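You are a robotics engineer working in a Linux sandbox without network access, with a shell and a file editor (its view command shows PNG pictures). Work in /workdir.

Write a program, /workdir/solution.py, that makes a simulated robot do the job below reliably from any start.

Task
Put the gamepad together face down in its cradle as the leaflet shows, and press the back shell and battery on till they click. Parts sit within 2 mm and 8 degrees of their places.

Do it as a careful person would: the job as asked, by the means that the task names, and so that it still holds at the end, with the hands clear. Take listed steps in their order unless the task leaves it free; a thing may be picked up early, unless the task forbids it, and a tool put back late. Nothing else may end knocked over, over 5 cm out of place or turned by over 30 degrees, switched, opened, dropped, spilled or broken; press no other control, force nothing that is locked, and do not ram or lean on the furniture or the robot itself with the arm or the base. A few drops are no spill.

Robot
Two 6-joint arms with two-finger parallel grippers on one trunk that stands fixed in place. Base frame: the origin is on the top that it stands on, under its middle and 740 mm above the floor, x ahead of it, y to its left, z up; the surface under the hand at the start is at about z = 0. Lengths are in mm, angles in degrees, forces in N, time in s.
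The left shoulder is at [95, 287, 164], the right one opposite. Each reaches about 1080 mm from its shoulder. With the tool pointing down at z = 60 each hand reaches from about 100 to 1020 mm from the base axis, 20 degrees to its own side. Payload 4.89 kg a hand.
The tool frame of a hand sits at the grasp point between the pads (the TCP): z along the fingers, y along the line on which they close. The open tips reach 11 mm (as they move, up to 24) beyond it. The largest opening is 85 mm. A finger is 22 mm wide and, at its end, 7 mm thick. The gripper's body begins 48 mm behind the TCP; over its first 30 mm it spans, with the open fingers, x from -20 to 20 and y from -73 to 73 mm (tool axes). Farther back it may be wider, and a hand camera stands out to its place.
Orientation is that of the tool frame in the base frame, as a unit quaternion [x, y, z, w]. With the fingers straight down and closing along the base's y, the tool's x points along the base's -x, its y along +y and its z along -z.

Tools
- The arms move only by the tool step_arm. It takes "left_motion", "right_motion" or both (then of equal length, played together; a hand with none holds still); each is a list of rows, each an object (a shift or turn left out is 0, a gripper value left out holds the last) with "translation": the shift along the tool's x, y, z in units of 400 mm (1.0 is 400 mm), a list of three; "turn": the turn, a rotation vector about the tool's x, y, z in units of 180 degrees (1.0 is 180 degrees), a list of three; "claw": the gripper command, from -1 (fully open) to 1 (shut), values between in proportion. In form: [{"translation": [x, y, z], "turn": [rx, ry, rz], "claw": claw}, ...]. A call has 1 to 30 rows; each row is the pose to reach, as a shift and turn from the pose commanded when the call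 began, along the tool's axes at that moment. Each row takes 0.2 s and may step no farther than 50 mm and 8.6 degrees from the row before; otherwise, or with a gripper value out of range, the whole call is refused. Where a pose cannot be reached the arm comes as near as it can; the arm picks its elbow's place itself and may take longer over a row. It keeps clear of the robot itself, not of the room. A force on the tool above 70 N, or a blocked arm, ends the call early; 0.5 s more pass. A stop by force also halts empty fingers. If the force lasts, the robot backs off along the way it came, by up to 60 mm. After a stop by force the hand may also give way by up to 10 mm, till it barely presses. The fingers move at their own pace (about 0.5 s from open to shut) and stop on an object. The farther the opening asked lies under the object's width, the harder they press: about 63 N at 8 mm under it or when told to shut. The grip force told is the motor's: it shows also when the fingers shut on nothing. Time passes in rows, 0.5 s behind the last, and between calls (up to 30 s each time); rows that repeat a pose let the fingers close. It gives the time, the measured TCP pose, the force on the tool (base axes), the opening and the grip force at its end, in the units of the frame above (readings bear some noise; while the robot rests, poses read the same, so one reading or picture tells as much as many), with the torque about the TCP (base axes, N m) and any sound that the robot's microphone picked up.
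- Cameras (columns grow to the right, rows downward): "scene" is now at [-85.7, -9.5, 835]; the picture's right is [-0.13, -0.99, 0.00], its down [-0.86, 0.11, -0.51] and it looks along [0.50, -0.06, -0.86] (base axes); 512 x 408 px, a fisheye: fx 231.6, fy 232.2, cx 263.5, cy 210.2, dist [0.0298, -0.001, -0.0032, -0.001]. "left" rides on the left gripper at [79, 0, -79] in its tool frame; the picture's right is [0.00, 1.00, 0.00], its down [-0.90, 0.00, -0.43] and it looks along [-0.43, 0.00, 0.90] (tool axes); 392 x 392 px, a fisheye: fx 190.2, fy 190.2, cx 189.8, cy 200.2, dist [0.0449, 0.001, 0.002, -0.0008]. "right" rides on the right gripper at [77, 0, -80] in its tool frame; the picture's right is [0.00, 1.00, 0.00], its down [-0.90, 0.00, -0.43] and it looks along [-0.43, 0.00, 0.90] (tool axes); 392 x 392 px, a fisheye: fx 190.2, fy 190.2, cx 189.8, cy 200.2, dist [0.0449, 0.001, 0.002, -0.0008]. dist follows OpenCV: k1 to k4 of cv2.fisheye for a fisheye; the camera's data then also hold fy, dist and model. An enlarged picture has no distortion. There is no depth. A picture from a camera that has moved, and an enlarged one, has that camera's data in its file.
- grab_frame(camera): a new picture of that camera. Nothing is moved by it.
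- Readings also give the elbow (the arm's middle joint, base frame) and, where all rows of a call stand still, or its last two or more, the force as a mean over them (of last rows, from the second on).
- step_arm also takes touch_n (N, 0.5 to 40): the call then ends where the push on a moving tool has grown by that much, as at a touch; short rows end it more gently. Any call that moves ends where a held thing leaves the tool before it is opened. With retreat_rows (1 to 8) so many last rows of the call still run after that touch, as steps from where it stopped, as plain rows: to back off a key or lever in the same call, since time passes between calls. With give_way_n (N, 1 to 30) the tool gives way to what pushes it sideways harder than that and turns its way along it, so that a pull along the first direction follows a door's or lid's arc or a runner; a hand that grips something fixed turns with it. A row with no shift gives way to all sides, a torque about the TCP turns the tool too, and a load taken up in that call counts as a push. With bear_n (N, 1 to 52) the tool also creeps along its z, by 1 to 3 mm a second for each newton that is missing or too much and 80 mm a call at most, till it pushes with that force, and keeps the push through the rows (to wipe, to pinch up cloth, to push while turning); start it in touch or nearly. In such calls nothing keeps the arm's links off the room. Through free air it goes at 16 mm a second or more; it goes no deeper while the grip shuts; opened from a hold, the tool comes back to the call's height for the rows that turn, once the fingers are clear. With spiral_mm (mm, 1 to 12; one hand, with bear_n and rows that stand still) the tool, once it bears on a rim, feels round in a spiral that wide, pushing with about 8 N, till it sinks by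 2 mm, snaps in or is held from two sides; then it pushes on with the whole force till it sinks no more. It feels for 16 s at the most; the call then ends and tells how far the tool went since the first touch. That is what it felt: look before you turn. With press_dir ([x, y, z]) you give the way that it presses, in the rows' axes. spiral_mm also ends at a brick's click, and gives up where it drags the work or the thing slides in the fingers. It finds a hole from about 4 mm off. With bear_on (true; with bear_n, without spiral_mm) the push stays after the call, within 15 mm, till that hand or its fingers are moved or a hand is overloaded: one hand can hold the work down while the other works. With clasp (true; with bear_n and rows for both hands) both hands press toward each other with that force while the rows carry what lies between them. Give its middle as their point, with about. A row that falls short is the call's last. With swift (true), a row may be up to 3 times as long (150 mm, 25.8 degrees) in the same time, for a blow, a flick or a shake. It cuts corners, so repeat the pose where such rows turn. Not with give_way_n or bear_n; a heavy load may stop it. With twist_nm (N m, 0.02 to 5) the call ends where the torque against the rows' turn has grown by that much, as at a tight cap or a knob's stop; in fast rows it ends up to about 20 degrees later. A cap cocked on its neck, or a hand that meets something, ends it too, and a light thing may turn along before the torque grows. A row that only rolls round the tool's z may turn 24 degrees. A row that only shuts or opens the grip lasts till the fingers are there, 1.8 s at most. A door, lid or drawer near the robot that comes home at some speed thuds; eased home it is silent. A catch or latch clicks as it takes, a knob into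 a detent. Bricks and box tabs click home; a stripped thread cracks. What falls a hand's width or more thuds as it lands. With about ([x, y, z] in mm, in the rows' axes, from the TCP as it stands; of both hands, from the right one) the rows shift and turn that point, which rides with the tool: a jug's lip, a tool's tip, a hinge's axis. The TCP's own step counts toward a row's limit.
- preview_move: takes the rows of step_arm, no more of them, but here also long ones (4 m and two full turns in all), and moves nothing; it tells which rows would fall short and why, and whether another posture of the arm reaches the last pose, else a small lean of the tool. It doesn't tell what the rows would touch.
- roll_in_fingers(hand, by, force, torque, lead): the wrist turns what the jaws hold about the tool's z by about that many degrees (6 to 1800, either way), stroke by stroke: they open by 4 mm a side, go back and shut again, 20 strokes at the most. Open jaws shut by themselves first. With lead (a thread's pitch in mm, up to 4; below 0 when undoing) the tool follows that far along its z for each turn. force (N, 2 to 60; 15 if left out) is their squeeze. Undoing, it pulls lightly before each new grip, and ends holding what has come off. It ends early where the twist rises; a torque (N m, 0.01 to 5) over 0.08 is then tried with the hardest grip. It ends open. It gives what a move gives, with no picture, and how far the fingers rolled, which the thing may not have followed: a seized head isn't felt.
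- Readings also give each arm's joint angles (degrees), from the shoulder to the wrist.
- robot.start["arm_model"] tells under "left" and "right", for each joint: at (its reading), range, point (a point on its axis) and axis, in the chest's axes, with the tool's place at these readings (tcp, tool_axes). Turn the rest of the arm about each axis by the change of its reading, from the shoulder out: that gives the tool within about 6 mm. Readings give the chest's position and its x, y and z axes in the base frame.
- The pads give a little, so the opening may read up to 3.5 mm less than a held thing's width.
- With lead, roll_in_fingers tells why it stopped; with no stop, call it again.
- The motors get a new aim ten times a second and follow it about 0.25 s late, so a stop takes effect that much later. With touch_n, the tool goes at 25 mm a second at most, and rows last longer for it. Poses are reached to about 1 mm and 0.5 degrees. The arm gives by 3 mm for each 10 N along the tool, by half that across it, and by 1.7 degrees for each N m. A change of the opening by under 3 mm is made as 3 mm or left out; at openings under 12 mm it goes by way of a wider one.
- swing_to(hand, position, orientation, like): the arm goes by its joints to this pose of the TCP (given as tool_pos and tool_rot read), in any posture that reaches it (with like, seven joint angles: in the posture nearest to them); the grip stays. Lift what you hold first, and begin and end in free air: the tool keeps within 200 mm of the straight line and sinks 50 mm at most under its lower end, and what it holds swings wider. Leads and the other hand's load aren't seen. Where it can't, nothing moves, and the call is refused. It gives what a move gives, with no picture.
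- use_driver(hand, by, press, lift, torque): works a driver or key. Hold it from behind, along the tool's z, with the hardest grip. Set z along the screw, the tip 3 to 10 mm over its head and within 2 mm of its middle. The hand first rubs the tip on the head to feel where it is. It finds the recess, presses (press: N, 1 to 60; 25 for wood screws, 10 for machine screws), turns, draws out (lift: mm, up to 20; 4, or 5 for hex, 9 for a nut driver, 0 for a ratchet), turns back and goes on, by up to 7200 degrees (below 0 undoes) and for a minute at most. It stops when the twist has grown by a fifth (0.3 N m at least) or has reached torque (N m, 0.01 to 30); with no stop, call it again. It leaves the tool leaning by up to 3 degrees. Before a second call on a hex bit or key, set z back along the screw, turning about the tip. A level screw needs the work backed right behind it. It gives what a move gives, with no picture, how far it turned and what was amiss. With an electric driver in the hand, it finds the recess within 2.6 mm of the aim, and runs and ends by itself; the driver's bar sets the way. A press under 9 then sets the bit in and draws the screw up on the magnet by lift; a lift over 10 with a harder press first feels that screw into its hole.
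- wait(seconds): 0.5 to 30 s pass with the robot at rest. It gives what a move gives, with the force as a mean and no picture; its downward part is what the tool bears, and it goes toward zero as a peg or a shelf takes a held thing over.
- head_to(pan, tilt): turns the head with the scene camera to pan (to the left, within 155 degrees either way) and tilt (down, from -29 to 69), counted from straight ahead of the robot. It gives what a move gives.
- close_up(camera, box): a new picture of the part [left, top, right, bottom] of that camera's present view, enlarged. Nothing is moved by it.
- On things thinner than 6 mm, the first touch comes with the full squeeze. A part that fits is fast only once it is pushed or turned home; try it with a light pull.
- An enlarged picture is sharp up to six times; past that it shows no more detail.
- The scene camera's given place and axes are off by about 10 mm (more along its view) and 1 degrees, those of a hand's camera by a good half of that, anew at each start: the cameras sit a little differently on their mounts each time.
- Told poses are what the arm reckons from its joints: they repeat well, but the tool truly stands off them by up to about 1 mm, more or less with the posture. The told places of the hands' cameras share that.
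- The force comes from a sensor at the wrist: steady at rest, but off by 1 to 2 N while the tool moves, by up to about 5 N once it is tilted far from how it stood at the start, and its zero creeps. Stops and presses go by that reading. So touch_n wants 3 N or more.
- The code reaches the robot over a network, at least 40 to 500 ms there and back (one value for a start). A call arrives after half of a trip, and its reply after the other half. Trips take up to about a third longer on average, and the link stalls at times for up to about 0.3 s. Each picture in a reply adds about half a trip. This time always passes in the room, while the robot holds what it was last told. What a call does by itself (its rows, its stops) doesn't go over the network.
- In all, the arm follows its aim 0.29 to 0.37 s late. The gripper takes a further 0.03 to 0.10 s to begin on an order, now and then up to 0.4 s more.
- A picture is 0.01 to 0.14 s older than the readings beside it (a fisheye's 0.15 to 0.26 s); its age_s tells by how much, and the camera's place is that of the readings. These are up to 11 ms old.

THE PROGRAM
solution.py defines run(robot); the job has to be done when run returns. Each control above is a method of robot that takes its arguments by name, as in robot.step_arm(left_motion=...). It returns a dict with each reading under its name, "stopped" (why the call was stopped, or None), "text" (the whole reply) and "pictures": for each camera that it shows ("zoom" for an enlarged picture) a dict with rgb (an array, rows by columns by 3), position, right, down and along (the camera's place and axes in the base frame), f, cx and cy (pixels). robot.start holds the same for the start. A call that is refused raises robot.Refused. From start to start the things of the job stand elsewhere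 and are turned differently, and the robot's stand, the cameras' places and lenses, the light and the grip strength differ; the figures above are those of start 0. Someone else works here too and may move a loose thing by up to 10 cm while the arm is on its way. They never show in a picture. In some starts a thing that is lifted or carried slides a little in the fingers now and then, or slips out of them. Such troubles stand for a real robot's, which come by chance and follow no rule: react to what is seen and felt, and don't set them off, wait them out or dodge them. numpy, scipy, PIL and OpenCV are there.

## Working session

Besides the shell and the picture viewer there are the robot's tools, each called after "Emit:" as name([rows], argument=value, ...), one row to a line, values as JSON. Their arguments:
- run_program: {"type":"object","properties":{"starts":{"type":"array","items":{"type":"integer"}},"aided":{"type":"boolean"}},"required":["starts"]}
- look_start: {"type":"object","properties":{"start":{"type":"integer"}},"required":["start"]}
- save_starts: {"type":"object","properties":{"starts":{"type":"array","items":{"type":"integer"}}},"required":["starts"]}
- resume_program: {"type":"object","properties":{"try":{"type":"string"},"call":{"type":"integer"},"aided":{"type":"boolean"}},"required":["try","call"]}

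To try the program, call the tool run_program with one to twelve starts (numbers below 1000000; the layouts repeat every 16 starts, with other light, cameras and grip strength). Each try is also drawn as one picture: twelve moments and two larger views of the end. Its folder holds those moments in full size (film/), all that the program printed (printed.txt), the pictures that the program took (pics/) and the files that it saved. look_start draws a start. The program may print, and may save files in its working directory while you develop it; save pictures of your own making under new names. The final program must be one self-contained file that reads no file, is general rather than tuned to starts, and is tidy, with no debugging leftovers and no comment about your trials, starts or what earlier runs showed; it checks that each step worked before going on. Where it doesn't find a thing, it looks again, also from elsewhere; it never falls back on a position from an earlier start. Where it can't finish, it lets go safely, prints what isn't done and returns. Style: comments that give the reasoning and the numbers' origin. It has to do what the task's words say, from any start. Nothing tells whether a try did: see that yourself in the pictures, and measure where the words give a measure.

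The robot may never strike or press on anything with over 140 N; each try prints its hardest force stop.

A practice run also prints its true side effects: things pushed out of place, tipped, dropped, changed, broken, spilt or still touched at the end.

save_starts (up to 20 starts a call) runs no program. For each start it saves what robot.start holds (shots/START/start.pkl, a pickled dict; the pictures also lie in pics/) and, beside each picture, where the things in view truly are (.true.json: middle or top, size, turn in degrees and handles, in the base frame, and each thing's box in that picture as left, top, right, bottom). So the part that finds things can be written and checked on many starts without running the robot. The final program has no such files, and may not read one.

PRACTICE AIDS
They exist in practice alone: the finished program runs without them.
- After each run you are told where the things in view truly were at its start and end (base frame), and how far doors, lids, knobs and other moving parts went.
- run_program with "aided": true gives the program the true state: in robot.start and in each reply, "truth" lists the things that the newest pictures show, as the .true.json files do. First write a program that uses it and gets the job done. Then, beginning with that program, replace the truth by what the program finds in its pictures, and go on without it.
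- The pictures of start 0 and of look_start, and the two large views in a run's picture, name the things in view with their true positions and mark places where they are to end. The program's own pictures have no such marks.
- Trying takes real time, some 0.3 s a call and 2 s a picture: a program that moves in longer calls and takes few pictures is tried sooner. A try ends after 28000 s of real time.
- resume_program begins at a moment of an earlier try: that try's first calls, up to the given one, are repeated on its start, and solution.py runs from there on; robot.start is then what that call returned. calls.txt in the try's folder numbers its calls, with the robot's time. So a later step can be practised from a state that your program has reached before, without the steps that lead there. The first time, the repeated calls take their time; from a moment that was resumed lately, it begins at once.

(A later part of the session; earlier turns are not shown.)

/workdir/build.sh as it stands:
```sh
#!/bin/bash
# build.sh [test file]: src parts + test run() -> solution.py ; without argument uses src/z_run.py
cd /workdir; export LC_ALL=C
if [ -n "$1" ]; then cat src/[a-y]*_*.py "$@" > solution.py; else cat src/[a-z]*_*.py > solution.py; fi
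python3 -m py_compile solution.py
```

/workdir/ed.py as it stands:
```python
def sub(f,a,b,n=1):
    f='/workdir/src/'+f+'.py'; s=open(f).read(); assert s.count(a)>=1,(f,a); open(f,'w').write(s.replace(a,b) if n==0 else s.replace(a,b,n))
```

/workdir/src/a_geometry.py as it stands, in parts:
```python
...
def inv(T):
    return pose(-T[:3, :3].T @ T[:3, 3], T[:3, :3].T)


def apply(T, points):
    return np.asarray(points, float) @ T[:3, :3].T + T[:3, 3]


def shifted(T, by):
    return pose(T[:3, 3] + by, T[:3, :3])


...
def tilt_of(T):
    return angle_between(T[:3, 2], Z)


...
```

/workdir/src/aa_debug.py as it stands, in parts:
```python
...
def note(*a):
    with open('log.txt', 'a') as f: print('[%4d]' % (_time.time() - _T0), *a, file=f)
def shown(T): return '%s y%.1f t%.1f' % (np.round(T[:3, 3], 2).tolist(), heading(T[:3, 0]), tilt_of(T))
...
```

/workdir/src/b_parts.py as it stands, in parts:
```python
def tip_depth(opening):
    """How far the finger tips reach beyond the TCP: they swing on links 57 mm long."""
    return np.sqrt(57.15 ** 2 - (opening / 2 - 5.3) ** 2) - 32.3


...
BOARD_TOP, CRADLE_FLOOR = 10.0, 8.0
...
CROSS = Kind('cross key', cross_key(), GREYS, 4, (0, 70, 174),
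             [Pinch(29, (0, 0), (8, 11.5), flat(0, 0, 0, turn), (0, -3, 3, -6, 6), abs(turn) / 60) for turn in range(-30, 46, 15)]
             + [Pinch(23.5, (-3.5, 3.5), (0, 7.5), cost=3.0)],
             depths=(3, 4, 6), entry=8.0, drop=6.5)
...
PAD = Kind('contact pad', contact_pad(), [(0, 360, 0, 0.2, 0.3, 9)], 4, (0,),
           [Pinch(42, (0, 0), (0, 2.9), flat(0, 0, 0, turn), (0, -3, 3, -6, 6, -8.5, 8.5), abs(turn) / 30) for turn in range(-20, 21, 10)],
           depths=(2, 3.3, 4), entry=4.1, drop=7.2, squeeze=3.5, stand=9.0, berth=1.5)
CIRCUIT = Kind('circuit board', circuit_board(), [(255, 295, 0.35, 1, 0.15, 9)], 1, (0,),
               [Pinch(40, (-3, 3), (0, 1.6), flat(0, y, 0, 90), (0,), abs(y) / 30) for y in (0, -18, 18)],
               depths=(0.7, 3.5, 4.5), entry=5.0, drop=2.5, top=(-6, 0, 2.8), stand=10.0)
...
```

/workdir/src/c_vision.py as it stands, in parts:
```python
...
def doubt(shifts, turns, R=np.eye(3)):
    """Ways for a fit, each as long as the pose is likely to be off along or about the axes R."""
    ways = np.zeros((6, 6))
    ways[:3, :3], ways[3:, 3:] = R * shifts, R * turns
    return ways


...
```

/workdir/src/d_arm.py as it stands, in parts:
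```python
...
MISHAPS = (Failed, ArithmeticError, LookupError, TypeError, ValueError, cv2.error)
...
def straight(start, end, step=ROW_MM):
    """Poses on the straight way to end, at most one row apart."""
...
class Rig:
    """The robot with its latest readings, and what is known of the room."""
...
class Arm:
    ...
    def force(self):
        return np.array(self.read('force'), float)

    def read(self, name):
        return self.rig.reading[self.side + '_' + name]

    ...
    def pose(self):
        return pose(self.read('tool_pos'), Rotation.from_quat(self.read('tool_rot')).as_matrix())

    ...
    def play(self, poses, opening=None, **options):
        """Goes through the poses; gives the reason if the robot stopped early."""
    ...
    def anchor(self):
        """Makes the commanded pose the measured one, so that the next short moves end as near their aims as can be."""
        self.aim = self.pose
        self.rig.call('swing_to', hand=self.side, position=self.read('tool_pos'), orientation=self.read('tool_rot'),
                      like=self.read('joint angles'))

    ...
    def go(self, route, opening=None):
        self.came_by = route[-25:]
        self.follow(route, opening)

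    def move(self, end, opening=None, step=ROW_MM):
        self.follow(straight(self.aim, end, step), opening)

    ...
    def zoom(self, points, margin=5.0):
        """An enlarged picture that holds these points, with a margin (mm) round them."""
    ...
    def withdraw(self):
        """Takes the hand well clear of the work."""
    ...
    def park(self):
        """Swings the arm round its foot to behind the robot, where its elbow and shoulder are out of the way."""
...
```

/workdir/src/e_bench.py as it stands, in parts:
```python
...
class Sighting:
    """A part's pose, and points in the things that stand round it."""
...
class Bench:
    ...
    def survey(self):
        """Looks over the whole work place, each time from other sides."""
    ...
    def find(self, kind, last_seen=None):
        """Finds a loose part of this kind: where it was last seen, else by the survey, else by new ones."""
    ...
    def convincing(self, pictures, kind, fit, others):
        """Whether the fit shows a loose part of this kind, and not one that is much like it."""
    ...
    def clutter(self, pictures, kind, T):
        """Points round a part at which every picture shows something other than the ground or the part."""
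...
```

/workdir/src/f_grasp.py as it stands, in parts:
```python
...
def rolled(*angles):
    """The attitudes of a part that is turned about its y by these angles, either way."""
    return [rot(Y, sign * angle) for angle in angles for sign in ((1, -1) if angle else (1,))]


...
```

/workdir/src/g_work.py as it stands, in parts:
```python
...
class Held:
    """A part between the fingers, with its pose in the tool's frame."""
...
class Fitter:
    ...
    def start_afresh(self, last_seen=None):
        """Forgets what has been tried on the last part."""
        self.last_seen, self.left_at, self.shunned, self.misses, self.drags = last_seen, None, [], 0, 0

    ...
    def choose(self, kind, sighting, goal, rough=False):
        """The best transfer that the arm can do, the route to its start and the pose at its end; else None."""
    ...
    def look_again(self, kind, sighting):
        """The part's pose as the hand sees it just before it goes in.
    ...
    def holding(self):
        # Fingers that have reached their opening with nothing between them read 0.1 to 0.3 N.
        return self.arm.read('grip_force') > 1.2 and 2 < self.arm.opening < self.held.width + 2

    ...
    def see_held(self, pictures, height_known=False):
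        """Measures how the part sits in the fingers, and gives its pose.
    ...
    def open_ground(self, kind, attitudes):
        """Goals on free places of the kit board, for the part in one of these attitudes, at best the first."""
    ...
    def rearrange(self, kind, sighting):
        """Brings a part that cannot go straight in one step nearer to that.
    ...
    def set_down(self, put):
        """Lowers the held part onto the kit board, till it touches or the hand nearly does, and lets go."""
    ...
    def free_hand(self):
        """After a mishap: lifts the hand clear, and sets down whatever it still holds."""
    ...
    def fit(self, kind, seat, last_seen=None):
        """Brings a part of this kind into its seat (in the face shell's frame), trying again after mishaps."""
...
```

Emit:
run_program(starts=[33,70,75,52])

```text
start 33: the program ran to its end; ended at 337 s after 199 calls; force stops 0; side effects: none; picture: runs/046_start33/film.png
truly, at the start (base frame, mm): gamepad face shell middle [390.0, 95.0, 26.0], turned -90.0 degrees; cross key middle [297.0, 201.0, 11.0], turned -65.0 degrees; orange gamepad button middle [134.0, -105.0, 6.0], turned -6.0 degrees; pink gamepad button middle [268.0, 155.0, 16.0], turned -30.0 degrees; blue gamepad button middle [206.0, 178.0, 16.0], turned 63.0 degrees; menu key strip middle [180.0, 106.0, 5.0], turned -100.0 degrees; shoulder key middle [82.0, 195.0, 5.0], turned -26.0 degrees; shoulder key middle [350.0, 203.0, 5.0], turned -147.0 degrees; small vibration motor middle [123.0, 85.0, 9.0], turned 58.0 degrees; small vibration motor middle [177.0, -166.0, 9.0], turned 79.0 degrees; rubber contact pad middle [228.0, -245.0, 21.0], turned -90.0 degrees; rubber contact pad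 middle [228.0, -310.0, 21.0], turned -90.0 degrees; gamepad circuit board middle [300.0, -310.0, 23.0], turned -90.0 degrees; gamepad back shell middle [407.0, -300.0, 19.0], turned -91.0 degrees; clip-on battery middle [356.0, -120.0, 17.0], turned -34.0 degrees; hinges case middle [657.0, -615.0, 32.0], turned -95.0 degrees
truly, at the end (base frame, mm): gamepad face shell middle [390.0, 95.0, 26.0], turned -90.0 degrees; cross key middle [297.0, 201.0, 11.0], turned -65.0 degrees; orange gamepad button middle [134.0, -105.0, 6.0], turned -6.0 degrees; green gamepad button middle [99.0, -73.0, 6.0], turned 156.0 degrees; pink gamepad button middle [268.0, 155.0, 16.0], turned -30.0 degrees; blue gamepad button middle [206.0, 178.0, 16.0], turned 63.0 degrees; white gamepad button middle [49.0, 108.0, 6.0], turned -17.0 degrees; menu key strip middle [180.0, 106.0, 5.0], turned -100.0 degrees; shoulder key middle [82.0, 195.0, 5.0], turned -26.0 degrees; shoulder key middle [350.0, 203.0, 5.0], turned -147.0 degrees; small vibration motor middle [123.0, 85.0, 9.0], turned 58.0 degrees; small vibration motor middle [177.0, -166.0, 9.0], turned 79.0 degrees; rubber contact pad middle [380.0, -51.0, 12.0], turned 90.0 degrees; rubber contact pad middle [228.0, -310.0, 21.0], turned -90.0 degrees; gamepad circuit board middle [346.0, -205.0, 20.0], turned -83.0 degrees; gamepad back shell middle [407.0, -300.0, 19.0], turned -91.0 degrees
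0 [227.54, -244.9, 19.07] y89.9 t0.0
1 [379.22, -49.68, 10.1] y89.8 t0.0
trouble stopped in row 5 (right hand): the held thing left the tool; the commanded pose is now the measured one
2 [379.18, -48.8, 9.46] y-0.4 t0.0
trouble stopped in row 7 (right hand): the held thing left the tool; the commanded pose is now the measured one
3 [377.36, -48.99, 9.77] y-0.1 t0.0
trouble stopped in row 3 (right hand): the held thing left the tool; the commanded pose is now the measured one
4 [299.09, -309.91, 19.39] y-0.1 t0.0
trouble stopped in row 8 (right hand): the held thing left the tool; the commanded pose is now the measured one
5 [346.44, -205.05, 16.89] y6.4 t22.1
no choice

start 70: the program ran to its end; ended at 307 s after 195 calls; force stops 0; side effects: none; picture: runs/046_start70/film.png
truly, at the start (base frame, mm): gamepad face shell middle [432.0, 110.0, 23.0], turned -95.0 degrees; cross key middle [58.0, -110.0, 6.0], turned 174.0 degrees; orange gamepad button middle [190.0, 228.0, 6.0], turned 105.0 degrees; green gamepad button middle [352.0, 116.0, 16.0], turned -127.0 degrees; pink gamepad button middle [218.0, 128.0, 16.0], turned 88.0 degrees; white gamepad button middle [338.0, 184.0, 16.0], turned -170.0 degrees; menu key strip middle [295.0, 138.0, 16.0], turned 98.0 degrees; shoulder key middle [277.0, 205.0, 5.0], turned -166.0 degrees; small vibration motor middle [169.0, 153.0, 9.0], turned 139.0 degrees; small vibration motor middle [264.0, 154.0, 19.0], turned 110.0 degrees; rubber contact pad middle [228.0, -245.0, 21.0], turned -90.0 degrees; rubber contact pad middle [228.0, -310.0, 21.0], turned -90.0 degrees; gamepad circuit board middle [300.0, -310.0, 23.0], turned -90.0 degrees; gamepad back shell middle [395.0, -310.0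, 19.0], turned -90.0 degrees; clip-on battery middle [442.0, -85.0, 17.0], turned -173.0 degrees; fuses case middle [667.0, 242.0, 32.0], turned -92.0 degrees
truly, at the end (base frame, mm): gamepad face shell middle [432.0, 110.0, 23.0], turned -95.0 degrees; cross key middle [58.0, -110.0, 6.0], turned 174.0 degrees; orange gamepad button middle [190.0, 228.0, 6.0], turned 105.0 degrees; green gamepad button middle [352.0, 116.0, 16.0], turned -127.0 degrees; pink gamepad button middle [218.0, 128.0, 16.0], turned 88.0 degrees; blue gamepad button middle [115.0, 51.0, 6.0], turned 175.0 degrees; white gamepad button middle [338.0, 184.0, 16.0], turned -170.0 degrees; menu key strip middle [295.0, 138.0, 16.0], turned 98.0 degrees; shoulder key middle [277.0, 205.0, 5.0], turned -166.0 degrees; shoulder key middle [56.0, 97.0, 5.0], turned -133.0 degrees; small vibration motor middle [169.0, 153.0, 9.0], turned 139.0 degrees; small vibration motor middle [264.0, 154.0, 19.0], turned 110.0 degrees; rubber contact pad middle [364.0, -35.0, 12.0], turned 90.0 degrees; rubber contact pad middle [228.0, -310.0, 21.0], turned -90.0 degrees; gamepad circuit board middle [365.0, -35.0, 17.0], turned -90.0 degrees; gamepad back shell middle [395.0, -310.0, 19.0], turned -90.0 degrees
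0 [227.98, -244.72, 19.26] y0.1 t0.0
1 [365.61, -35.18, 10.15] y-0.1 t0.0
trouble stopped in row 7 (right hand): the held thing left the tool; the commanded pose is now the measured one
2 [365.48, -35.43, 9.66] y90.2 t0.0
3 [364.75, -35.02, 10.21] y-0.1 t0.0
trouble the contact pad is not held as meant
4 [300.07, -309.88, 20.13] y-0.1 t0.0
5 [365.43, -34.62, 14.0] y-0.3 t0.0

start 75: the program ran to its end; ended at 309 s after 218 calls; force stops 0; side effects: none; picture: runs/046_start75/film.png
truly, at the start (base frame, mm): gamepad face shell middle [402.0, 126.0, 26.0], turned -79.0 degrees; cross key middle [240.0, 209.0, 16.0], turned -97.0 degrees; orange gamepad button middle [121.0, -68.0, 6.0], turned -82.0 degrees; green gamepad button middle [118.0, 115.0, 6.0], turned 48.0 degrees; pink gamepad button middle [341.0, 268.0, 6.0], turned -57.0 degrees; blue gamepad button middle [176.0, 88.0, 6.0], turned 158.0 degrees; white gamepad button middle [300.0, 70.0, 16.0], turned 65.0 degrees; menu key strip middle [117.0, 214.0, 6.0], turned 104.0 degrees; shoulder key middle [201.0, 264.0, 5.0], turned 30.0 degrees; shoulder key middle [179.0, 215.0, 11.0], turned -2.0 degrees; small vibration motor middle [340.0, 228.0, 19.0], turned -178.0 degrees; small vibration motor middle [155.0, 279.0, 9.0], turned -6.0 degrees; rubber contact pad middle [228.0, -195.0, 21.0], turned -90.0 degrees; rubber contact pad middle [228.0, -260.0, 21.0], turned -90.0 degrees; gamepad circuit board middle [300.0, -260.0, 23.0], turned -90.0 degrees; gamepad back shell middle [395.0, -260.0, 19.0], turned -90.0 degrees
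truly, at the end (base frame, mm): gamepad face shell middle [402.0, 126.0, 26.0], turned -79.0 degrees; cross key middle [240.0, 209.0, 16.0], turned -97.0 degrees; orange gamepad button middle [121.0, -68.0, 6.0], turned -82.0 degrees; green gamepad button middle [118.0, 115.0, 6.0], turned 48.0 degrees; pink gamepad button middle [341.0, 268.0, 6.0], turned -57.0 degrees; blue gamepad button middle [176.0, 88.0, 6.0], turned 158.0 degrees; white gamepad button middle [300.0, 70.0, 16.0], turned 65.0 degrees; menu key strip middle [117.0, 214.0, 6.0], turned 104.0 degrees; shoulder key middle [201.0, 264.0, 5.0], turned 30.0 degrees; shoulder key middle [179.0, 215.0, 11.0], turned -2.0 degrees; small vibration motor middle [340.0, 228.0, 19.0], turned -178.0 degrees; small vibration motor middle [155.0, 279.0, 9.0], turned -6.0 degrees; rubber contact pad middle [228.0, -195.0, 21.0], turned -90.0 degrees; rubber contact pad middle [365.0, -15.0, 12.0], turned -180.0 degrees; gamepad circuit board middle [365.0, -16.0, 17.0], turned -90.0 degrees; gamepad back shell middle [395.0, -260.0, 19.0], turned -90.0 degrees
0 [227.33, -259.73, 18.6] y89.9 t0.0
trouble the contact pad is not held as meant
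1 [227.71, -259.52, 18.68] y89.9 t0.0
2 [364.4, -13.99, 9.68] y-0.3 t0.0
trouble stopped in row 4 (right hand): the held thing left the tool; the commanded pose is now the measured one
3 [364.01, -14.14, 9.26] y89.5 t0.0
4 [299.23, -259.78, 19.27] y-0.1 t0.0
5 [365.12, -14.63, 13.55] y-0.4 t0.0

start 52: the program ran to its end; ended at 326 s after 196 calls; force stops 0; side effects: none; picture: runs/046_start52/film.png
truly, at the start (base frame, mm): gamepad face shell middle [390.0, 295.0, 26.0], turned -90.0 degrees; cross key middle [237.0, 223.0, 16.0], turned -122.0 degrees; orange gamepad button middle [140.0, 121.0, 6.0], turned 73.0 degrees; green gamepad button middle [233.0, 401.0, 7.0], turned 167.0 degrees; pink gamepad button middle [364.0, 404.0, 6.0], turned -15.0 degrees; blue gamepad button middle [132.0, 197.0, 6.0], turned -100.0 degrees; shoulder key middle [271.0, 352.0, 15.0], turned -90.0 degrees; small vibration motor middle [165.0, 315.0, 9.0], turned -92.0 degrees; small vibration motor middle [176.0, 275.0, 9.0], turned 83.0 degrees; rubber contact pad middle [228.0, -45.0, 21.0], turned -90.0 degrees; rubber contact pad middle [228.0, -110.0, 21.0], turned -90.0 degrees; gamepad circuit board middle [300.0, -110.0, 23.0], turned -90.0 degrees; gamepad back shell middle [395.0, -110.0, 19.0], turned -90.0 degrees; clip-on battery middle [422.0, 35.0, 17.0], turned 82.0 degrees; gamepad leaflet middle [614.0, 75.0, 133.0], turned -90.0 degrees; duster middle [299.0, 535.0, 23.0], its own corners [[287.0, 623.0, 25.0], [280.0, 537.0, 5.0], [260.0, 479.0, 10.0], [378.0, 536.0, 6.0]], 19% lying open
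truly, at the end (base frame, mm): gamepad face shell middle [390.0, 295.0, 26.0], turned -90.0 degrees; cross key middle [237.0, 223.0, 16.0], turned -122.0 degrees; orange gamepad button middle [140.0, 121.0, 6.0], turned 73.0 degrees; green gamepad button middle [233.0, 401.0, 7.0], turned 167.0 degrees; pink gamepad button middle [364.0, 404.0, 6.0], turned -15.0 degrees; blue gamepad button middle [132.0, 197.0, 6.0], turned -100.0 degrees; menu key strip middle [14.0, 163.0, 6.0], turned -17.0 degrees; shoulder key middle [68.0, 129.0, 5.0], turned 97.0 degrees; shoulder key middle [271.0, 352.0, 15.0], turned -90.0 degrees; small vibration motor middle [165.0, 315.0, 9.0], turned -92.0 degrees; small vibration motor middle [176.0, 275.0, 9.0], turned 83.0 degrees; rubber contact pad middle [365.0, 90.0, 12.0], turned 180.0 degrees; rubber contact pad middle [228.0, -110.0, 21.0], turned -90.0 degrees; gamepad circuit board middle [365.0, 90.0, 17.0], turned -90.0 degrees; gamepad back shell middle [395.0, -110.0, 19.0], turned -90.0 degrees; clip-on battery middle [422.0, 35.0, 17.0], turned 82.0 degrees
0 [228.01, -44.93, 19.37] y89.9 t0.0
1 [364.72, 89.91, 10.47] y90.0 t0.0
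trouble the contact pad is not held as meant
2 [364.4, 90.09, 10.25] y90.1 t0.0
trouble the contact pad is not held as meant
3 [364.46, 90.08, 10.23] y90.0 t0.0
trouble the contact pad is not held as meant
4 [299.98, -110.09, 20.38] y-0.1 t0.0
5 [364.94, 90.02, 14.3] y-0.0 t0.0
```

```bash
cd /workdir && for d in $(ls -d runs/* | tail -4); do echo $d; grep "#####\|down\|closed\|Failed:\|STOP\|chose" $d/log.txt | cut -c1-110; done
```

```text
runs/046_start33
[ 101] ##### 0 [227.54, -244.9, 19.07] y89.9 t0.0
[ 118] chose False cost 3.8 w 42 lean 0/0 yaw 90/0 refused 0 [ 0.  -0.  19.3]
[ 125] down [ 0.03  0.18 -0.15] 0.22 [ 0.5 -0.5 -0.2] None
[ 129] closed 38.1 7.9 [ 0.3 -0.5  0.6]
[ 166] ##### 1 [379.22, -49.68, 10.1] y89.8 t0.0
[ 174] chose False cost 5.1 w 42 lean 0/0 yaw 90/0 refused 0 [ 0.  -0.  21.3]
[ 180] down [-0.11 -0.12 -0.01] 0.10 [0.6 0.  0.6] None
[ 183] closed 38.7 6.3 [0.6 0.  0.8]
[ 186] STOP stopped in row 5 (right hand): the held thing left the tool; the commanded pose is now the measure
    f.take(kind, s, t, route); f.set_down(put); break
<run_path>.Failed: stopped in row 5 (right hand): the held thing left the tool; the commanded pose is now the 
[ 199] ##### 2 [379.18, -48.8, 9.46] y-0.4 t0.0
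[ 204] chose False cost 5.7 w 42 lean 0/0 yaw 90/0 refused 0 [ 0.   0.  21.3]
[ 210] down [0.29 0.31 0.29] 0.38 [0.5 0.  0.4] None
[ 213] closed 39.3 4.1 [ 1.2 -0.3  2.3]
[ 218] STOP stopped in row 7 (right hand): the held thing left the tool; the commanded pose is now the measure
    f.take(kind, s, t, route); f.set_down(put); break
<run_path>.Failed: stopped in row 7 (right hand): the held thing left the tool; the commanded pose is now the 
[ 231] ##### 3 [377.36, -48.99, 9.77] y-0.1 t0.0
[ 235] chose False cost 5.4 w 42 lean 0/0 yaw 90/0 refused 0 [ 0.   0.  21.3]
[ 242] down [-0.1  -0.07 -0.11] 0.12 [ 0.5 -0.1  0.2] None
[ 246] closed 39.3 4.0 [ 0.2 -0.4  2.2]
[ 275] STOP stopped in row 3 (right hand): the held thing left the tool; the commanded pose is now the measure
    f.take(kind, s, t, route); f.set_down(put); break
  File "solution.py", line 2240, in set_down
<run_path>.Failed: stopped in row 3 (right hand): the held thing left the tool; the commanded pose is now the 
[ 292] ##### 4 [299.09, -309.91, 19.39] y-0.1 t0.0
[ 295] chose False cost 3.7 w 40 lean 0/0 yaw 90/90 refused 0 [-0.   0.  17.7]
[ 302] down [ 0.01  0.03 -0.14] 0.06 [ 0.9 -0.1  0.6] None
[ 304] closed 39.9 17.0 [1.2 0.  0.5]
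[ 311] STOP stopped in row 8 (right hand): the held thing left the tool; the commanded pose is now the measure
    f.take(kind, s, t, route); f.set_down(put); break
  File "solution.py", line 2236, in set_down
<run_path>.Failed: stopped in row 8 (right hand): the held thing left the tool; the commanded pose is now the 
[ 364] ##### 5 [346.44, -205.05, 16.89] y6.4 t22.1
runs/046_start52
[ 108] ##### 0 [228.01, -44.93, 19.37] y89.9 t0.0
[ 123] chose False cost 3.8 w 42 lean 0/0 yaw 90/0 refused 0 [ 0.  -0.  19.3]
[ 130] down [-0.18 -0.23  0.03] 0.17 [-0.2  0.2  0.5] None
[ 133] closed 38.4 5.8 [0.4 0.6 0.7]
[ 170] ##### 1 [364.72, 89.91, 10.47] y90.0 t0.0
[ 178] chose False cost 5.2 w 42 lean 0/0 yaw 90/0 refused 0 [ 0.  -0.  21.3]
[ 184] down [0.02 0.01 0.19] 0.16 [0.1 0.4 0.7] None
[ 189] STOP stopped in row 2 (right hand): the held thing left the tool; the commanded pose is now the measure
[ 189] closed 36.9 0.4 [0.  0.5 0.9]
    f.take(kind, s, t, route); f.set_down(put); break
<run_path>.Failed: the contact pad is not held as meant
[ 202] ##### 2 [364.4, 90.09, 10.25] y90.1 t0.0
[ 208] chose False cost 5.5 w 42 lean 0/0 yaw 0/0 refused 0 [-0.  -0.  21.3]
[ 215] down [ 0.1  -0.33 -0.21] 0.46 [0.2 0.5 0.5] None
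[ 221] closed 39.1 0.2 [-0.8 -0.4  5.1]
    f.take(kind, s, t, route); f.set_down(put); break
<run_path>.Failed: the contact pad is not held as meant
[ 236] ##### 3 [364.46, 90.08, 10.23] y90.0 t0.0
[ 240] chose False cost 5.6 w 42 lean 0/0 yaw 180/0 refused 0 [ 0.   0.  21.3]
[ 249] down [ 0.04 -0.56 -0.11] 0.12 [0.1 0.3 0.4] None
[ 267] closed 38.8 0.1 [-0.6 -0.5  4. ]
    f.take(kind, s, t, route); f.set_down(put); break
<run_path>.Failed: the contact pad is not held as meant
[ 283] ##### 4 [299.98, -110.09, 20.38] y-0.1 t0.0
[ 286] chose False cost 3.8 w 40 lean 0/0 yaw 90/90 refused 0 [ 0.   0.  17.7]
[ 295] down [0.05 0.11 0.27] 0.25 [0.  0.4 0.6] None
[ 298] closed 39.9 18.1 [-0.1  0.3  0.5]
[ 333] ##### 5 [364.94, 90.02, 14.3] y-0.0 t0.0
[ 337] chose False cost 3.7 w 40 lean 0/0 yaw 90/90 refused 0 [ 0.   0.  17.7]
[ 343] down [ 0.36 -0.18  0.09] 0.21 [-0.1  0.6  0.8] None
[ 347] closed 39.9 18.4 [0.  0.3 0.4]
runs/046_start70
[  92] ##### 0 [227.98, -244.72, 19.26] y0.1 t0.0
[ 107] chose False cost 3.8 w 42 lean 0/0 yaw 90/0 refused 0 [ 0.   0.  19.3]
[ 114] down [0.15 0.19 0.16] 0.18 [-0.3 -0.2 -0.2] None
[ 117] STOP stopped in row 2 (right hand): the held thing left the tool; the commanded pose is now the measure
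[ 117] closed 39.1 3.2 [-0.1 -0.2 -0.4]
[ 151] ##### 1 [365.61, -35.18, 10.15] y-0.1 t0.0
[ 159] chose False cost 5.2 w 42 lean 0/0 yaw 90/0 refused 0 [ 0.   0.  21.3]
[ 165] down [ 0.11 -0.03 -0.41] 0.34 [-0.2  0.3 -0.1] None
[ 168] closed 39.4 4.0 [-0.4 -0.3  3.4]
[ 171] STOP stopped in row 7 (right hand): the held thing left the tool; the commanded pose is now the measure
    f.take(kind, s, t, route); f.set_down(put); break
<run_path>.Failed: stopped in row 7 (right hand): the held thing left the tool; the commanded pose is now the 
[ 181] ##### 2 [365.48, -35.43, 9.66] y90.2 t0.0
[ 188] chose False cost 5.7 w 42 lean 0/0 yaw 90/0 refused 0 [ 0.  -0.  21.3]
[ 194] down [ 0.1   0.03 -0.11] 0.43 [-0.2  0.4 -0.1] None
[ 196] closed 39.4 4.1 [-0.5  0.3  1.4]
[ 233] ##### 3 [364.75, -35.02, 10.21] y-0.1 t0.0
[ 240] chose False cost 5.1 w 42 lean 0/0 yaw 90/0 refused 0 [ 0.   0.  21.3]
[ 247] down [ 0.22 -0.25 -0.71] 0.17 [-0.4  0.4 -0.5] None
[ 251] closed 40.1 1.2 [-0.2 -0.7  6.1]
    f.take(kind, s, t, route); f.set_down(put); break
<run_path>.Failed: the contact pad is not held as meant
[ 270] ##### 4 [300.07, -309.88, 20.13] y-0.1 t0.0
[ 273] chose False cost 3.7 w 40 lean 0/0 yaw 90/90 refused 0 [-0.   0.  17.7]
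[ 280] down [ 0.06  0.21 -0.05] 0.26 [-0.3  0.3 -0.7] None
[ 282] closed 40.1 19.9 [-0.3  0.2 -1.2]
[ 317] ##### 5 [365.43, -34.62, 14.0] y-0.3 t0.0
[ 320] chose False cost 8.6 w 40 lean 0/0 yaw 90/90 refused 0 [ 0.   0.  17.7]
[ 327] down [ 0.36 -0.07 -0.53] 0.26 [-0.5  0.5 -0.2] None
[ 330] closed 40.1 20.0 [-1.6 -0.2  2.5]
runs/046_start75
[  92] ##### 0 [227.33, -259.73, 18.6] y89.9 t0.0
[ 111] chose False cost 7.2 w 42 lean 16/16 yaw 90/0 refused 12 [-2.8 -0.  20. ]
[ 118] down [ 0.35 -0.65 -0.41] 0.17 [ 0.8 -0.1  0.4] None
[ 121] STOP stopped in row 2 (right hand): the held thing left the tool; the commanded pose is now the measure
[ 121] closed 39.6 0.2 [0.2 0.  0.7]
    f.take(kind, s, t, route); f.set_down(put); break
<run_path>.Failed: the contact pad is not held as meant
[ 136] ##### 1 [227.71, -259.52, 18.68] y89.9 t0.0
[ 153] chose False cost 7.2 w 42 lean 16/16 yaw -0/0 refused 13 [-2.8 -0.  20. ]
[ 160] down [ 0.05 -0.25 -0.26] 0.17 [-0.6  0.3  0. ] None
[ 163] closed 39.6 2.4 [-0.5  0.4  0.7]
[ 197] ##### 2 [364.4, -13.99, 9.68] y-0.3 t0.0
[ 202] chose False cost 5.4 w 42 lean 0/0 yaw 90/0 refused 0 [ 0.   0.  21.3]
[ 208] down [-0.11 -0.34  0.09] 0.17 [ 0.2  0.3 -0.3] None
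[ 211] closed 39.3 3.6 [-0.3 -0.3  1.1]
[ 214] STOP stopped in row 4 (right hand): the held thing left the tool; the commanded pose is now the measure
    f.take(kind, s, t, route); f.set_down(put); break
<run_path>.Failed: stopped in row 4 (right hand): the held thing left the tool; the commanded pose is now the 
[ 224] ##### 3 [364.01, -14.14, 9.26] y89.5 t0.0
[ 228] chose False cost 5.8 w 42 lean 0/0 yaw 90/0 refused 0 [ 0.  -0.  21.3]
[ 234] down [ 0.16 -0.25  0.29] 0.29 [ 0.   0.6 -0.1] None
[ 237] closed 39.3 3.8 [-0.1  0.3  1.6]
[ 279] ##### 4 [299.23, -259.78, 19.27] y-0.1 t0.0
[ 282] chose False cost 3.7 w 40 lean 0/0 yaw 90/90 refused 0 [ 0.   0.  17.7]
[ 289] down [ 0.02  0.13 -0.26] 0.16 [ 0.2  0.6 -0.1] None
[ 291] closed 40.0 17.7 [0.3 0.7 0.3]
[ 325] ##### 5 [365.12, -14.63, 13.55] y-0.4 t0.0
[ 328] chose False cost 3.7 w 40 lean 0/0 yaw 90/90 refused 0 [-0.   0.  18.7]
[ 334] down [-0.37  0.04  0.15] 0.26 [0.3 1.4 0.5] None
[ 338] closed 40.0 16.8 [-0.3  1.1  1.7]
```

```bash
cd /workdir && cat > t_flip.py <<'E'


def run(robot):
    np.set_printoptions(suppress=True, precision=2); note('start')
    rig = Rig(robot); rig.left.park(); f = Fitter(rig); b = f.bench; arm = f.arm
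    kind = PAD
    def grab(plain):
        s = b.find(kind, f.last_seen); f.last_seen = apply(s.T, kind.solid.middle)
        for goal in f.open_ground(kind, rolled(0)):
            choice = f.choose(kind, s, goal)
            if choice: return s, choice
    for i in range(3):
        try:
            s, (t, route, put) = grab(True)
            if s.T[2, 3] < 14: break
            f.take(kind, s, t, route); f.set_down(put)
        except MISHAPS as trouble:
            print('trouble', trouble); f.free_hand()
    for mode in ['bear2', 1, 2, 'bear4', 3, 'bear2', 1, 2, 'bear4', 3]:
        try:
            f.start_afresh(f.last_seen)
            s, (t, route, put) = grab(True)
            if tilt_of(s.T) > 10: print('tilted', tilt_of(s.T)); f.rearrange(kind, s); continue
            arm.go(route, 49); arm.anchor()
            T = f.look_again(kind, s)
            take = T @ inv(s.T) @ t.take
            ground = b.board[2, 3] + 10
            arm.move(shifted(take, 5 * Z), step=4); arm.anchor()
            if isinstance(mode, str):
                arm.play(straight(arm.aim, take, 1.5))
                st = arm.play([arm.aim] * 3, bear_n=int(mode[4:]))
                a = (arm.pose[2, 3] - tip_depth(49) - ground, arm.force[2], st)
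                st = arm.play([arm.aim] * 3, 38.5, bear_n=int(mode[4:]))
            else:
                arm.move(shifted(take, -mode * Z), step=1.5)
                a = (arm.pose[2, 3] - tip_depth(49) - ground, arm.force[2])
                st = arm.play([arm.aim] * 2, 38.5)
            c = (arm.pose[2, 3] - tip_depth(arm.opening) - ground, arm.force[2], arm.opening, arm.read('grip_force'))
            f.held = Held(kind, inv(arm.pose) @ T, 42)
            start = arm.pose
            clear = shifted(arm.aim, 12 * Z)
            st2 = arm.play(straight(arm.aim, clear, 4) + straight(clear, shifted(clear, 28 * Z), 14) + [shifted(clear, 28 * Z)] * 2)
            d = (arm.opening, arm.read('grip_force'), st2 and st2[:50])
            print(mode, 'open', np.round(a[:2], 2), 'shut', np.round(c, 2), st and st[:80], 'up', d)
            if f.holding():
                arm.anchor()
                P = f.see_held([arm.zoom(apply(arm.pose @ f.held.T, kind.solid.corners), 6)])
                print('     held', f.held.T[:3, 3].round(2), 'tilt %.1f' % tilt_of(P))
                f.set_down(put)
                print('     ok')
            else:
                f.free_hand()
        except Lost:
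            break
        except MISHAPS as trouble:
            print('trouble', trouble); note('TROUBLE', _tb.format_exc()); f.free_hand()
    rig.right.withdraw()
E
./build.sh t_flip.py
```

```text
(no output)
```

Emit:
run_program(starts=[70,75,52])

```text
start 70: the program ran to its end; ended at 576 s after 392 calls; force stops 7, the hardest at 70 N; side effects: none; picture: runs/047_start70/film.png
truly, at the start (base frame, mm): gamepad face shell middle [432.0, 110.0, 23.0], turned -95.0 degrees; cross key middle [58.0, -110.0, 6.0], turned 174.0 degrees; orange gamepad button middle [190.0, 228.0, 6.0], turned 105.0 degrees; green gamepad button middle [352.0, 116.0, 16.0], turned -127.0 degrees; pink gamepad button middle [218.0, 128.0, 16.0], turned 88.0 degrees; white gamepad button middle [338.0, 184.0, 16.0], turned -170.0 degrees; menu key strip middle [295.0, 138.0, 16.0], turned 98.0 degrees; shoulder key middle [277.0, 205.0, 5.0], turned -166.0 degrees; small vibration motor middle [169.0, 153.0, 9.0], turned 139.0 degrees; small vibration motor middle [264.0, 154.0, 19.0], turned 110.0 degrees; rubber contact pad middle [228.0, -245.0, 21.0], turned -90.0 degrees; rubber contact pad middle [228.0, -310.0, 21.0], turned -90.0 degrees; gamepad circuit board middle [300.0, -310.0, 23.0], turned -90.0 degrees; gamepad back shell middle [395.0, -310.0, 19.0], turned -90.0 degrees; clip-on battery middle [442.0, -85.0, 17.0], turned -173.0 degrees; fuses case middle [667.0, 242.0, 32.0], turned -92.0 degrees
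truly, at the end (base frame, mm): gamepad face shell middle [432.0, 110.0, 23.0], turned -95.0 degrees; cross key middle [58.0, -110.0, 6.0], turned 174.0 degrees; orange gamepad button middle [190.0, 228.0, 6.0], turned 105.0 degrees; green gamepad button middle [352.0, 116.0, 16.0], turned -127.0 degrees; pink gamepad button middle [218.0, 128.0, 16.0], turned 88.0 degrees; blue gamepad button middle [115.0, 51.0, 6.0], turned 175.0 degrees; white gamepad button middle [338.0, 184.0, 16.0], turned -170.0 degrees; menu key strip middle [295.0, 138.0, 16.0], turned 98.0 degrees; shoulder key middle [277.0, 205.0, 5.0], turned -166.0 degrees; shoulder key middle [56.0, 97.0, 5.0], turned -133.0 degrees; small vibration motor middle [169.0, 153.0, 9.0], turned 139.0 degrees; small vibration motor middle [264.0, 154.0, 19.0], turned 110.0 degrees; rubber contact pad middle [364.0, -35.0, 12.0], turned 90.0 degrees; rubber contact pad middle [228.0, -310.0, 21.0], turned -90.0 degrees; gamepad circuit board middle [300.0, -310.0, 23.0], turned -90.0 degrees; gamepad back shell middle [395.0, -310.0, 19.0], turned -90.0 degrees
bear2 open [0.38 0.4 ] shut [ 0.8 -1.2 39.4  3.4] stopped in row 2 (right hand): the force on the tool passed its limit at 70 N (t up (39.4, 3.0, None)
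     held [-0.34  0.15 23.82] tilt 0.5
     ok
1 open [ 1.28 -1.  ] shut [ 0.26  0.   39.1   3.8 ] stopped in row 2 (right hand): the force on the tool passed its limit at 70 N (t up (39.1, 3.6, None)
     held [-0.45  0.14 23.34] tilt 0.2
     ok
2 open [0.08 0.5 ] shut [ 0.5  0.6 39.4  4.3] stopped in row 2 (right hand): the force on the tool passed its limit at 70 N (t up (39.1, 3.8, None)
     held [-0.92 -0.1  23.53] tilt 0.6
     ok
bear4 open [0.18 5.5 ] shut [ 0.18 -0.5  36.    0.1 ] stopped in row 3 (right hand): the force on the tool passed its limit at 70 N (t up (39.4, 3.0, None)
     held [ 0.03 -0.4  23.65] tilt 0.2
     ok
3 open [0.08 5.  ] shut [ 0.3  0.2 39.4  3.5] stopped in row 1 (right hand): the force on the tool passed its limit at 70 N (t up (39.4, 3.0, None)
     held [-0.37 -0.14 23.33] tilt 0.6
     ok
bear2 open [0.18 3.  ] shut [ 0.2  1.  39.4  3.3] None up (39.1, 3.6, None)
     held [ 0.34 -0.34 23.25] tilt 0.3
     ok
1 open [ 0.78 -0.1 ] shut [ 0.16 27.1  39.1   5.1 ] None up (39.1, 3.3, None)
     held [-0.15 -0.24 23.25] tilt 0.3
     ok
2 open [0.28 0.2 ] shut [ 0.4  5.6 39.4  4.7] None up (39.1, 4.0, None)
     held [-0.27  0.03 23.45] tilt 0.4
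     ok
bear4 open [0.18 4.  ] shut [ 0.14  1.5  34.7  24.8 ] stopped in row 1 (right hand): the force on the tool passed its limit at 70 N (t up (40.1, 0.0, None)
3 open [0.28 3.  ] shut [ 0.39  0.2  40.1   0.  ] stopped in row 2 (right hand): the force on the tool passed its limit at 70 N (t up (38.8, 5.9, None)
     held [ 0.4   0.03 23.35] tilt 0.2
     ok

start 75: the program ran to its end; ended at 583 s after 425 calls; force stops 3, the hardest at 70 N; side effects: none; picture: runs/047_start75/film.png
truly, at the start (base frame, mm): gamepad face shell middle [402.0, 126.0, 26.0], turned -79.0 degrees; cross key middle [240.0, 209.0, 16.0], turned -97.0 degrees; orange gamepad button middle [121.0, -68.0, 6.0], turned -82.0 degrees; green gamepad button middle [118.0, 115.0, 6.0], turned 48.0 degrees; pink gamepad button middle [341.0, 268.0, 6.0], turned -57.0 degrees; blue gamepad button middle [176.0, 88.0, 6.0], turned 158.0 degrees; white gamepad button middle [300.0, 70.0, 16.0], turned 65.0 degrees; menu key strip middle [117.0, 214.0, 6.0], turned 104.0 degrees; shoulder key middle [201.0, 264.0, 5.0], turned 30.0 degrees; shoulder key middle [179.0, 215.0, 11.0], turned -2.0 degrees; small vibration motor middle [340.0, 228.0, 19.0], turned -178.0 degrees; small vibration motor middle [155.0, 279.0, 9.0], turned -6.0 degrees; rubber contact pad middle [228.0, -195.0, 21.0], turned -90.0 degrees; rubber contact pad middle [228.0, -260.0, 21.0], turned -90.0 degrees; gamepad circuit board middle [300.0, -260.0, 23.0], turned -90.0 degrees; gamepad back shell middle [395.0, -260.0, 19.0], turned -90.0 degrees
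truly, at the end (base frame, mm): gamepad face shell middle [402.0, 126.0, 26.0], turned -79.0 degrees; cross key middle [240.0, 209.0, 16.0], turned -97.0 degrees; orange gamepad button middle [121.0, -68.0, 6.0], turned -82.0 degrees; green gamepad button middle [118.0, 115.0, 6.0], turned 48.0 degrees; pink gamepad button middle [341.0, 268.0, 6.0], turned -57.0 degrees; blue gamepad button middle [176.0, 88.0, 6.0], turned 158.0 degrees; white gamepad button middle [300.0, 70.0, 16.0], turned 65.0 degrees; menu key strip middle [117.0, 214.0, 6.0], turned 104.0 degrees; shoulder key middle [201.0, 264.0, 5.0], turned 30.0 degrees; shoulder key middle [179.0, 215.0, 11.0], turned -3.0 degrees; small vibration motor middle [340.0, 228.0, 19.0], turned -178.0 degrees; small vibration motor middle [155.0, 279.0, 9.0], turned -6.0 degrees; rubber contact pad middle [228.0, -195.0, 21.0], turned -90.0 degrees; rubber contact pad middle [364.0, -15.0, 12.0], turned -90.0 degrees; gamepad circuit board middle [300.0, -260.0, 23.0], turned -90.0 degrees; gamepad back shell middle [395.0, -260.0, 19.0], turned -90.0 degrees
trouble the contact pad is not held as meant
bear2 open [0.68 0.9 ] shut [ 0.38 -0.3  39.3   3.4 ] stopped in row 3 (right hand): the held thing left the tool; the commanded pose  up (39.3, 3.8, None)
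     held [-0.23  0.56 23.44] tilt 0.5
     ok
1 open [1.28 0.  ] shut [ 0.17  1.8  38.4   5.3 ] None up (38.4, 5.2, None)
     held [-0.92  0.16 23.32] tilt 0.3
trouble stopped in row 8 (right hand): the held thing left the tool; the commanded pose is now the measured one
2 open [0.48 0.  ] shut [ 0.08  3.7  39.3   3.9 ] None up (38.1, 0.1, 'stopped in row 7 (right hand): the held thing left')
bear4 open [0.18 6.  ] shut [ 0.02  0.2  38.8   4.3 ] stopped in row 3 (right hand): the force on the tool passed its limit at 70 N (t up (38.8, 4.5, None)
     held [-0.07  0.64 23.15] tilt 0.3
     ok
3 open [0.28 3.1 ] shut [ 0.27  0.   38.4   5.4 ] stopped in row 2 (right hand): the force on the tool passed its limit at 70 N (t up (38.4, 5.3, None)
     held [-0.66  0.41 23.43] tilt 0.6
     ok
bear2 open [-0.02  0.2 ] shut [ 0.28  0.   39.3   3.3 ] None up (39.3, 3.2, None)
     held [-0.33  0.36 23.35] tilt 0.4
     ok
1 open [1.38 0.4 ] shut [ 0.18  1.4  39.3   4.3 ] None up (39.3, 3.9, None)
     held [-0.08  0.35 23.25] tilt 0.5
     ok
2 open [0.08 0.7 ] shut [ 0.02  3.4  38.8   5.5 ] None up (38.4, 4.8, None)
     held [-0.06  0.28 23.14] tilt 0.1
     ok
bear4 open [0.08 4.9 ] shut [ 0.18  2.7  39.3   2.5 ] None up (39.6, 2.5, None)
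     held [-0.17  0.37 23.24] tilt 0.5
     ok
3 open [0.18 2.9 ] shut [ 0.18  2.   39.3   3.  ] stopped in row 1 (right hand): the force on the tool passed its limit at 70 N (t up (39.3, 3.7, None)
     held [-0.43  0.58 23.25] tilt 0.5
     ok

start 52: the program ran to its end; ended at 619 s after 401 calls; force stops 5, the hardest at 70 N; side effects: none; picture: runs/047_start52/film.png
truly, at the start (base frame, mm): gamepad face shell middle [390.0, 295.0, 26.0], turned -90.0 degrees; cross key middle [237.0, 223.0, 16.0], turned -122.0 degrees; orange gamepad button middle [140.0, 121.0, 6.0], turned 73.0 degrees; green gamepad button middle [233.0, 401.0, 7.0], turned 167.0 degrees; pink gamepad button middle [364.0, 404.0, 6.0], turned -15.0 degrees; blue gamepad button middle [132.0, 197.0, 6.0], turned -100.0 degrees; shoulder key middle [271.0, 352.0, 15.0], turned -90.0 degrees; small vibration motor middle [165.0, 315.0, 9.0], turned -92.0 degrees; small vibration motor middle [176.0, 275.0, 9.0], turned 83.0 degrees; rubber contact pad middle [228.0, -45.0, 21.0], turned -90.0 degrees; rubber contact pad middle [228.0, -110.0, 21.0], turned -90.0 degrees; gamepad circuit board middle [300.0, -110.0, 23.0], turned -90.0 degrees; gamepad back shell middle [395.0, -110.0, 19.0], turned -90.0 degrees; clip-on battery middle [422.0, 35.0, 17.0], turned 82.0 degrees; gamepad leaflet middle [614.0, 75.0, 133.0], turned -90.0 degrees; duster middle [299.0, 535.0, 23.0], its own corners [[287.0, 623.0, 25.0], [280.0, 537.0, 5.0], [260.0, 479.0, 10.0], [378.0, 536.0, 6.0]], 19% lying open
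truly, at the end (base frame, mm): gamepad face shell middle [390.0, 295.0, 26.0], turned -90.0 degrees; cross key middle [237.0, 223.0, 16.0], turned -122.0 degrees; orange gamepad button middle [140.0, 121.0, 6.0], turned 73.0 degrees; green gamepad button middle [233.0, 401.0, 7.0], turned 167.0 degrees; pink gamepad button middle [364.0, 404.0, 6.0], turned -15.0 degrees; blue gamepad button middle [132.0, 197.0, 6.0], turned -100.0 degrees; menu key strip middle [14.0, 163.0, 6.0], turned -17.0 degrees; shoulder key middle [68.0, 129.0, 5.0], turned 97.0 degrees; shoulder key middle [271.0, 352.0, 15.0], turned -90.0 degrees; small vibration motor middle [165.0, 315.0, 9.0], turned -92.0 degrees; small vibration motor middle [176.0, 275.0, 9.0], turned 83.0 degrees; rubber contact pad middle [364.0, 90.0, 12.0], turned 125.0 degrees; rubber contact pad middle [228.0, -110.0, 21.0], turned -90.0 degrees; gamepad circuit board middle [300.0, -110.0, 23.0], turned -90.0 degrees; gamepad back shell middle [395.0, -110.0, 19.0], turned -90.0 degrees; clip-on battery middle [422.0, 35.0, 17.0], turned 82.0 degrees
bear2 open [0.28 0.4 ] shut [ 0.22  0.7  38.    5.4 ] None up (38.0, 5.9, None)
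     held [-0.35  0.17 23.41] tilt 0.4
     ok
1 open [1.28 0.2 ] shut [ 0.07  1.   37.6   7.4 ] None up (37.6, 7.0, None)
     held [ 0.03 -0.23 23.31] tilt 0.3
     ok
2 open [0.18 0.5 ] shut [ 0.06  0.2  39.1   3.3 ] stopped in row 2 (right hand): the force on the tool passed its limit at 70 N (t up (39.1, 3.2, None)
     held [-0.55  0.16 23.15] tilt 0.4
     ok
bear4 open [0.08 6.5 ] shut [-0.08  3.5  38.    6.4 ] stopped in row 2 (right hand): the force on the tool passed its limit at 70 N (t up (38.0, 6.3, None)
     held [-0.05 -0.16 23.12] tilt 0.4
     ok
3 open [0.18 3.2 ] shut [ 0.17  1.1  37.6   6.6 ] stopped in row 2 (right hand): the force on the tool passed its limit at 70 N (t up (37.6, 7.4, None)
     held [-0.37  0.03 23.38] tilt 0.2
     ok
bear2 open [0.28 0.9 ] shut [-0.14  3.   39.1   4.1 ] None up (39.1, 3.1, None)
     held [-0.35 -0.08 22.95] tilt 0.1
     ok
1 open [1.08 0.3 ] shut [ 0.12  1.2  38.    6.2 ] None up (38.0, 6.5, None)
     held [-2.99  0.01 26.23] tilt 2.4
     ok
2 open [0.38 0.6 ] shut [ 0.22  3.7  38.    7.  ] None up (38.0, 6.9, None)
     held [-2.93  0.16 26.  ] tilt 2.4
trouble stopped in row 6 (right hand): the held thing left the tool; the commanded pose is now the measured one
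bear4 open [0.08 2.5 ] shut [ 0.27  0.4  37.6   7.2 ] stopped in row 2 (right hand): the force on the tool passed its limit at 70 N (t up (37.6, 7.2, None)
     held [-0.6  -0.08 23.5 ] tilt 0.2
     ok
3 open [0.08 3.4 ] shut [ 0.06  2.3  39.1   3.2 ] stopped in row 1 (right hand): the force on the tool passed its limit at 70 N (t up (39.1, 2.9, None)
     held [-0.27 -0.24 23.16] tilt 0.3
trouble stopped in row 12 (right hand): the held thing left the tool; the commanded pose is now the measured one
```

```bash
cd /workdir && python3 - <<'E'
from ed import sub
sub('g_work', """        # A thin part that lies flat offers so little that the finger tips feel for the ground first.
        feeling = kind in (PAD, CIRCUIT) and transfer.room < 1.3
        rows = straight(arm.aim, above, 4) + straight(above, take, 1.5)
        if feeling:
            rows += straight(take, shifted(take, -3 * Z), 1)
""", """        if kind in (PAD, CIRCUIT) and transfer.room < 0.8:
            # A thin part that lies flat offers so little that the tips have to graze the ground: each miss takes them deeper.
            take = shifted(take, -Z * 0.5 * min(self.misses - 1, 2))
        rows = straight(arm.aim, above, 4) + straight(above, take, 1.5)
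""")
sub('g_work', """        if feeling:
            # After a touch the hand gives way by about as much as the tips reach farther in closing.
            # For a pad it rises another millimetre, unless that has just missed.
            arm.anchor()
            arm.move(shifted(arm.aim, Z * min(kind.berth, self.misses % 2)))
""", "")
sub('g_work', """        ground = bench.board[2, 3] + np.array([0, BOARD_TOP])
        gaps = apply(T, kind.solid.corners)[:, 2].min() - ground
        if np.abs(gaps).min() < 2.5:
            if tilt_of(T) < 1:
                ways = doubt(3.0, (0, 0, 4.0 * (kind is not CROSS)))
            T = shifted(T, Z * (ground[np.abs(gaps).argmin()] - apply(T, kind.solid.corners)[:, 2].min()))
            ways[2] = 0
""", """        if bench.hovering(kind, T) is not None:
            if tilt_of(T) < 1:
                ways = doubt(3.0, (0, 0, 4.0 * (kind is not CROSS)))
            ways[2] = 0
""")
sub('e_bench', """        return Sighting(fit.T, self.clutter(pictures, kind, fit.T)) if self.convincing(pictures, kind, fit, others) else None
""", """        if not self.convincing(pictures, kind, fit, others):
            return None
        return Sighting(shifted(fit.T, -Z * (self.hovering(kind, fit.T) or 0)), self.clutter(pictures, kind, fit.T))

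    def hovering(self, kind, T):
        \"\"\"How far a part that rests on the table or the kit board seems to be over it; None if it rests on something else.\"\"\"
        gaps = apply(T, kind.solid.corners)[:, 2].min() - self.board[2, 3] - np.array([0, BOARD_TOP])
        return next((gap for gap in gaps if abs(gap) < 2.5), None)
""")
sub('b_parts', "depths=(2, 3.3, 4), entry=4.1", "depths=(2.5, 3.3, 4), entry=4.1")
sub('b_parts', "depths=(0.7, 3.5, 4.5)", "depths=(1.4, 3.5, 4.5)")
E
cat > t_flip.py <<'E'


def run(robot):
    np.set_printoptions(suppress=True, precision=2); note('start')
    rig = Rig(robot); rig.left.park(); f = Fitter(rig); b = f.bench
    for i in range(9):
        try:
            kind = PAD if i < 5 else CIRCUIT
            if i == 5: f.start_afresh(); b.survey()
            s = b.find(kind, f.last_seen); f.last_seen = apply(s.T, kind.solid.middle)
            print(i, shown(s.T)); note('#####', i, shown(s.T))
            for goal in f.open_ground(kind, rolled(0)):
                choice = f.choose(kind, s, goal)
                if choice:
                    t, route, put = choice
                    f.take(kind, s, t, route); f.set_down(put); break
            else:
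                print('no choice'); f.rearrange(kind, s)
        except Lost:
            break
        except MISHAPS as trouble:
            print('trouble', trouble); note('TROUBLE', _tb.format_exc()); f.free_hand()
    rig.right.withdraw()
E
./build.sh t_flip.py
```

```text
(no output)
```

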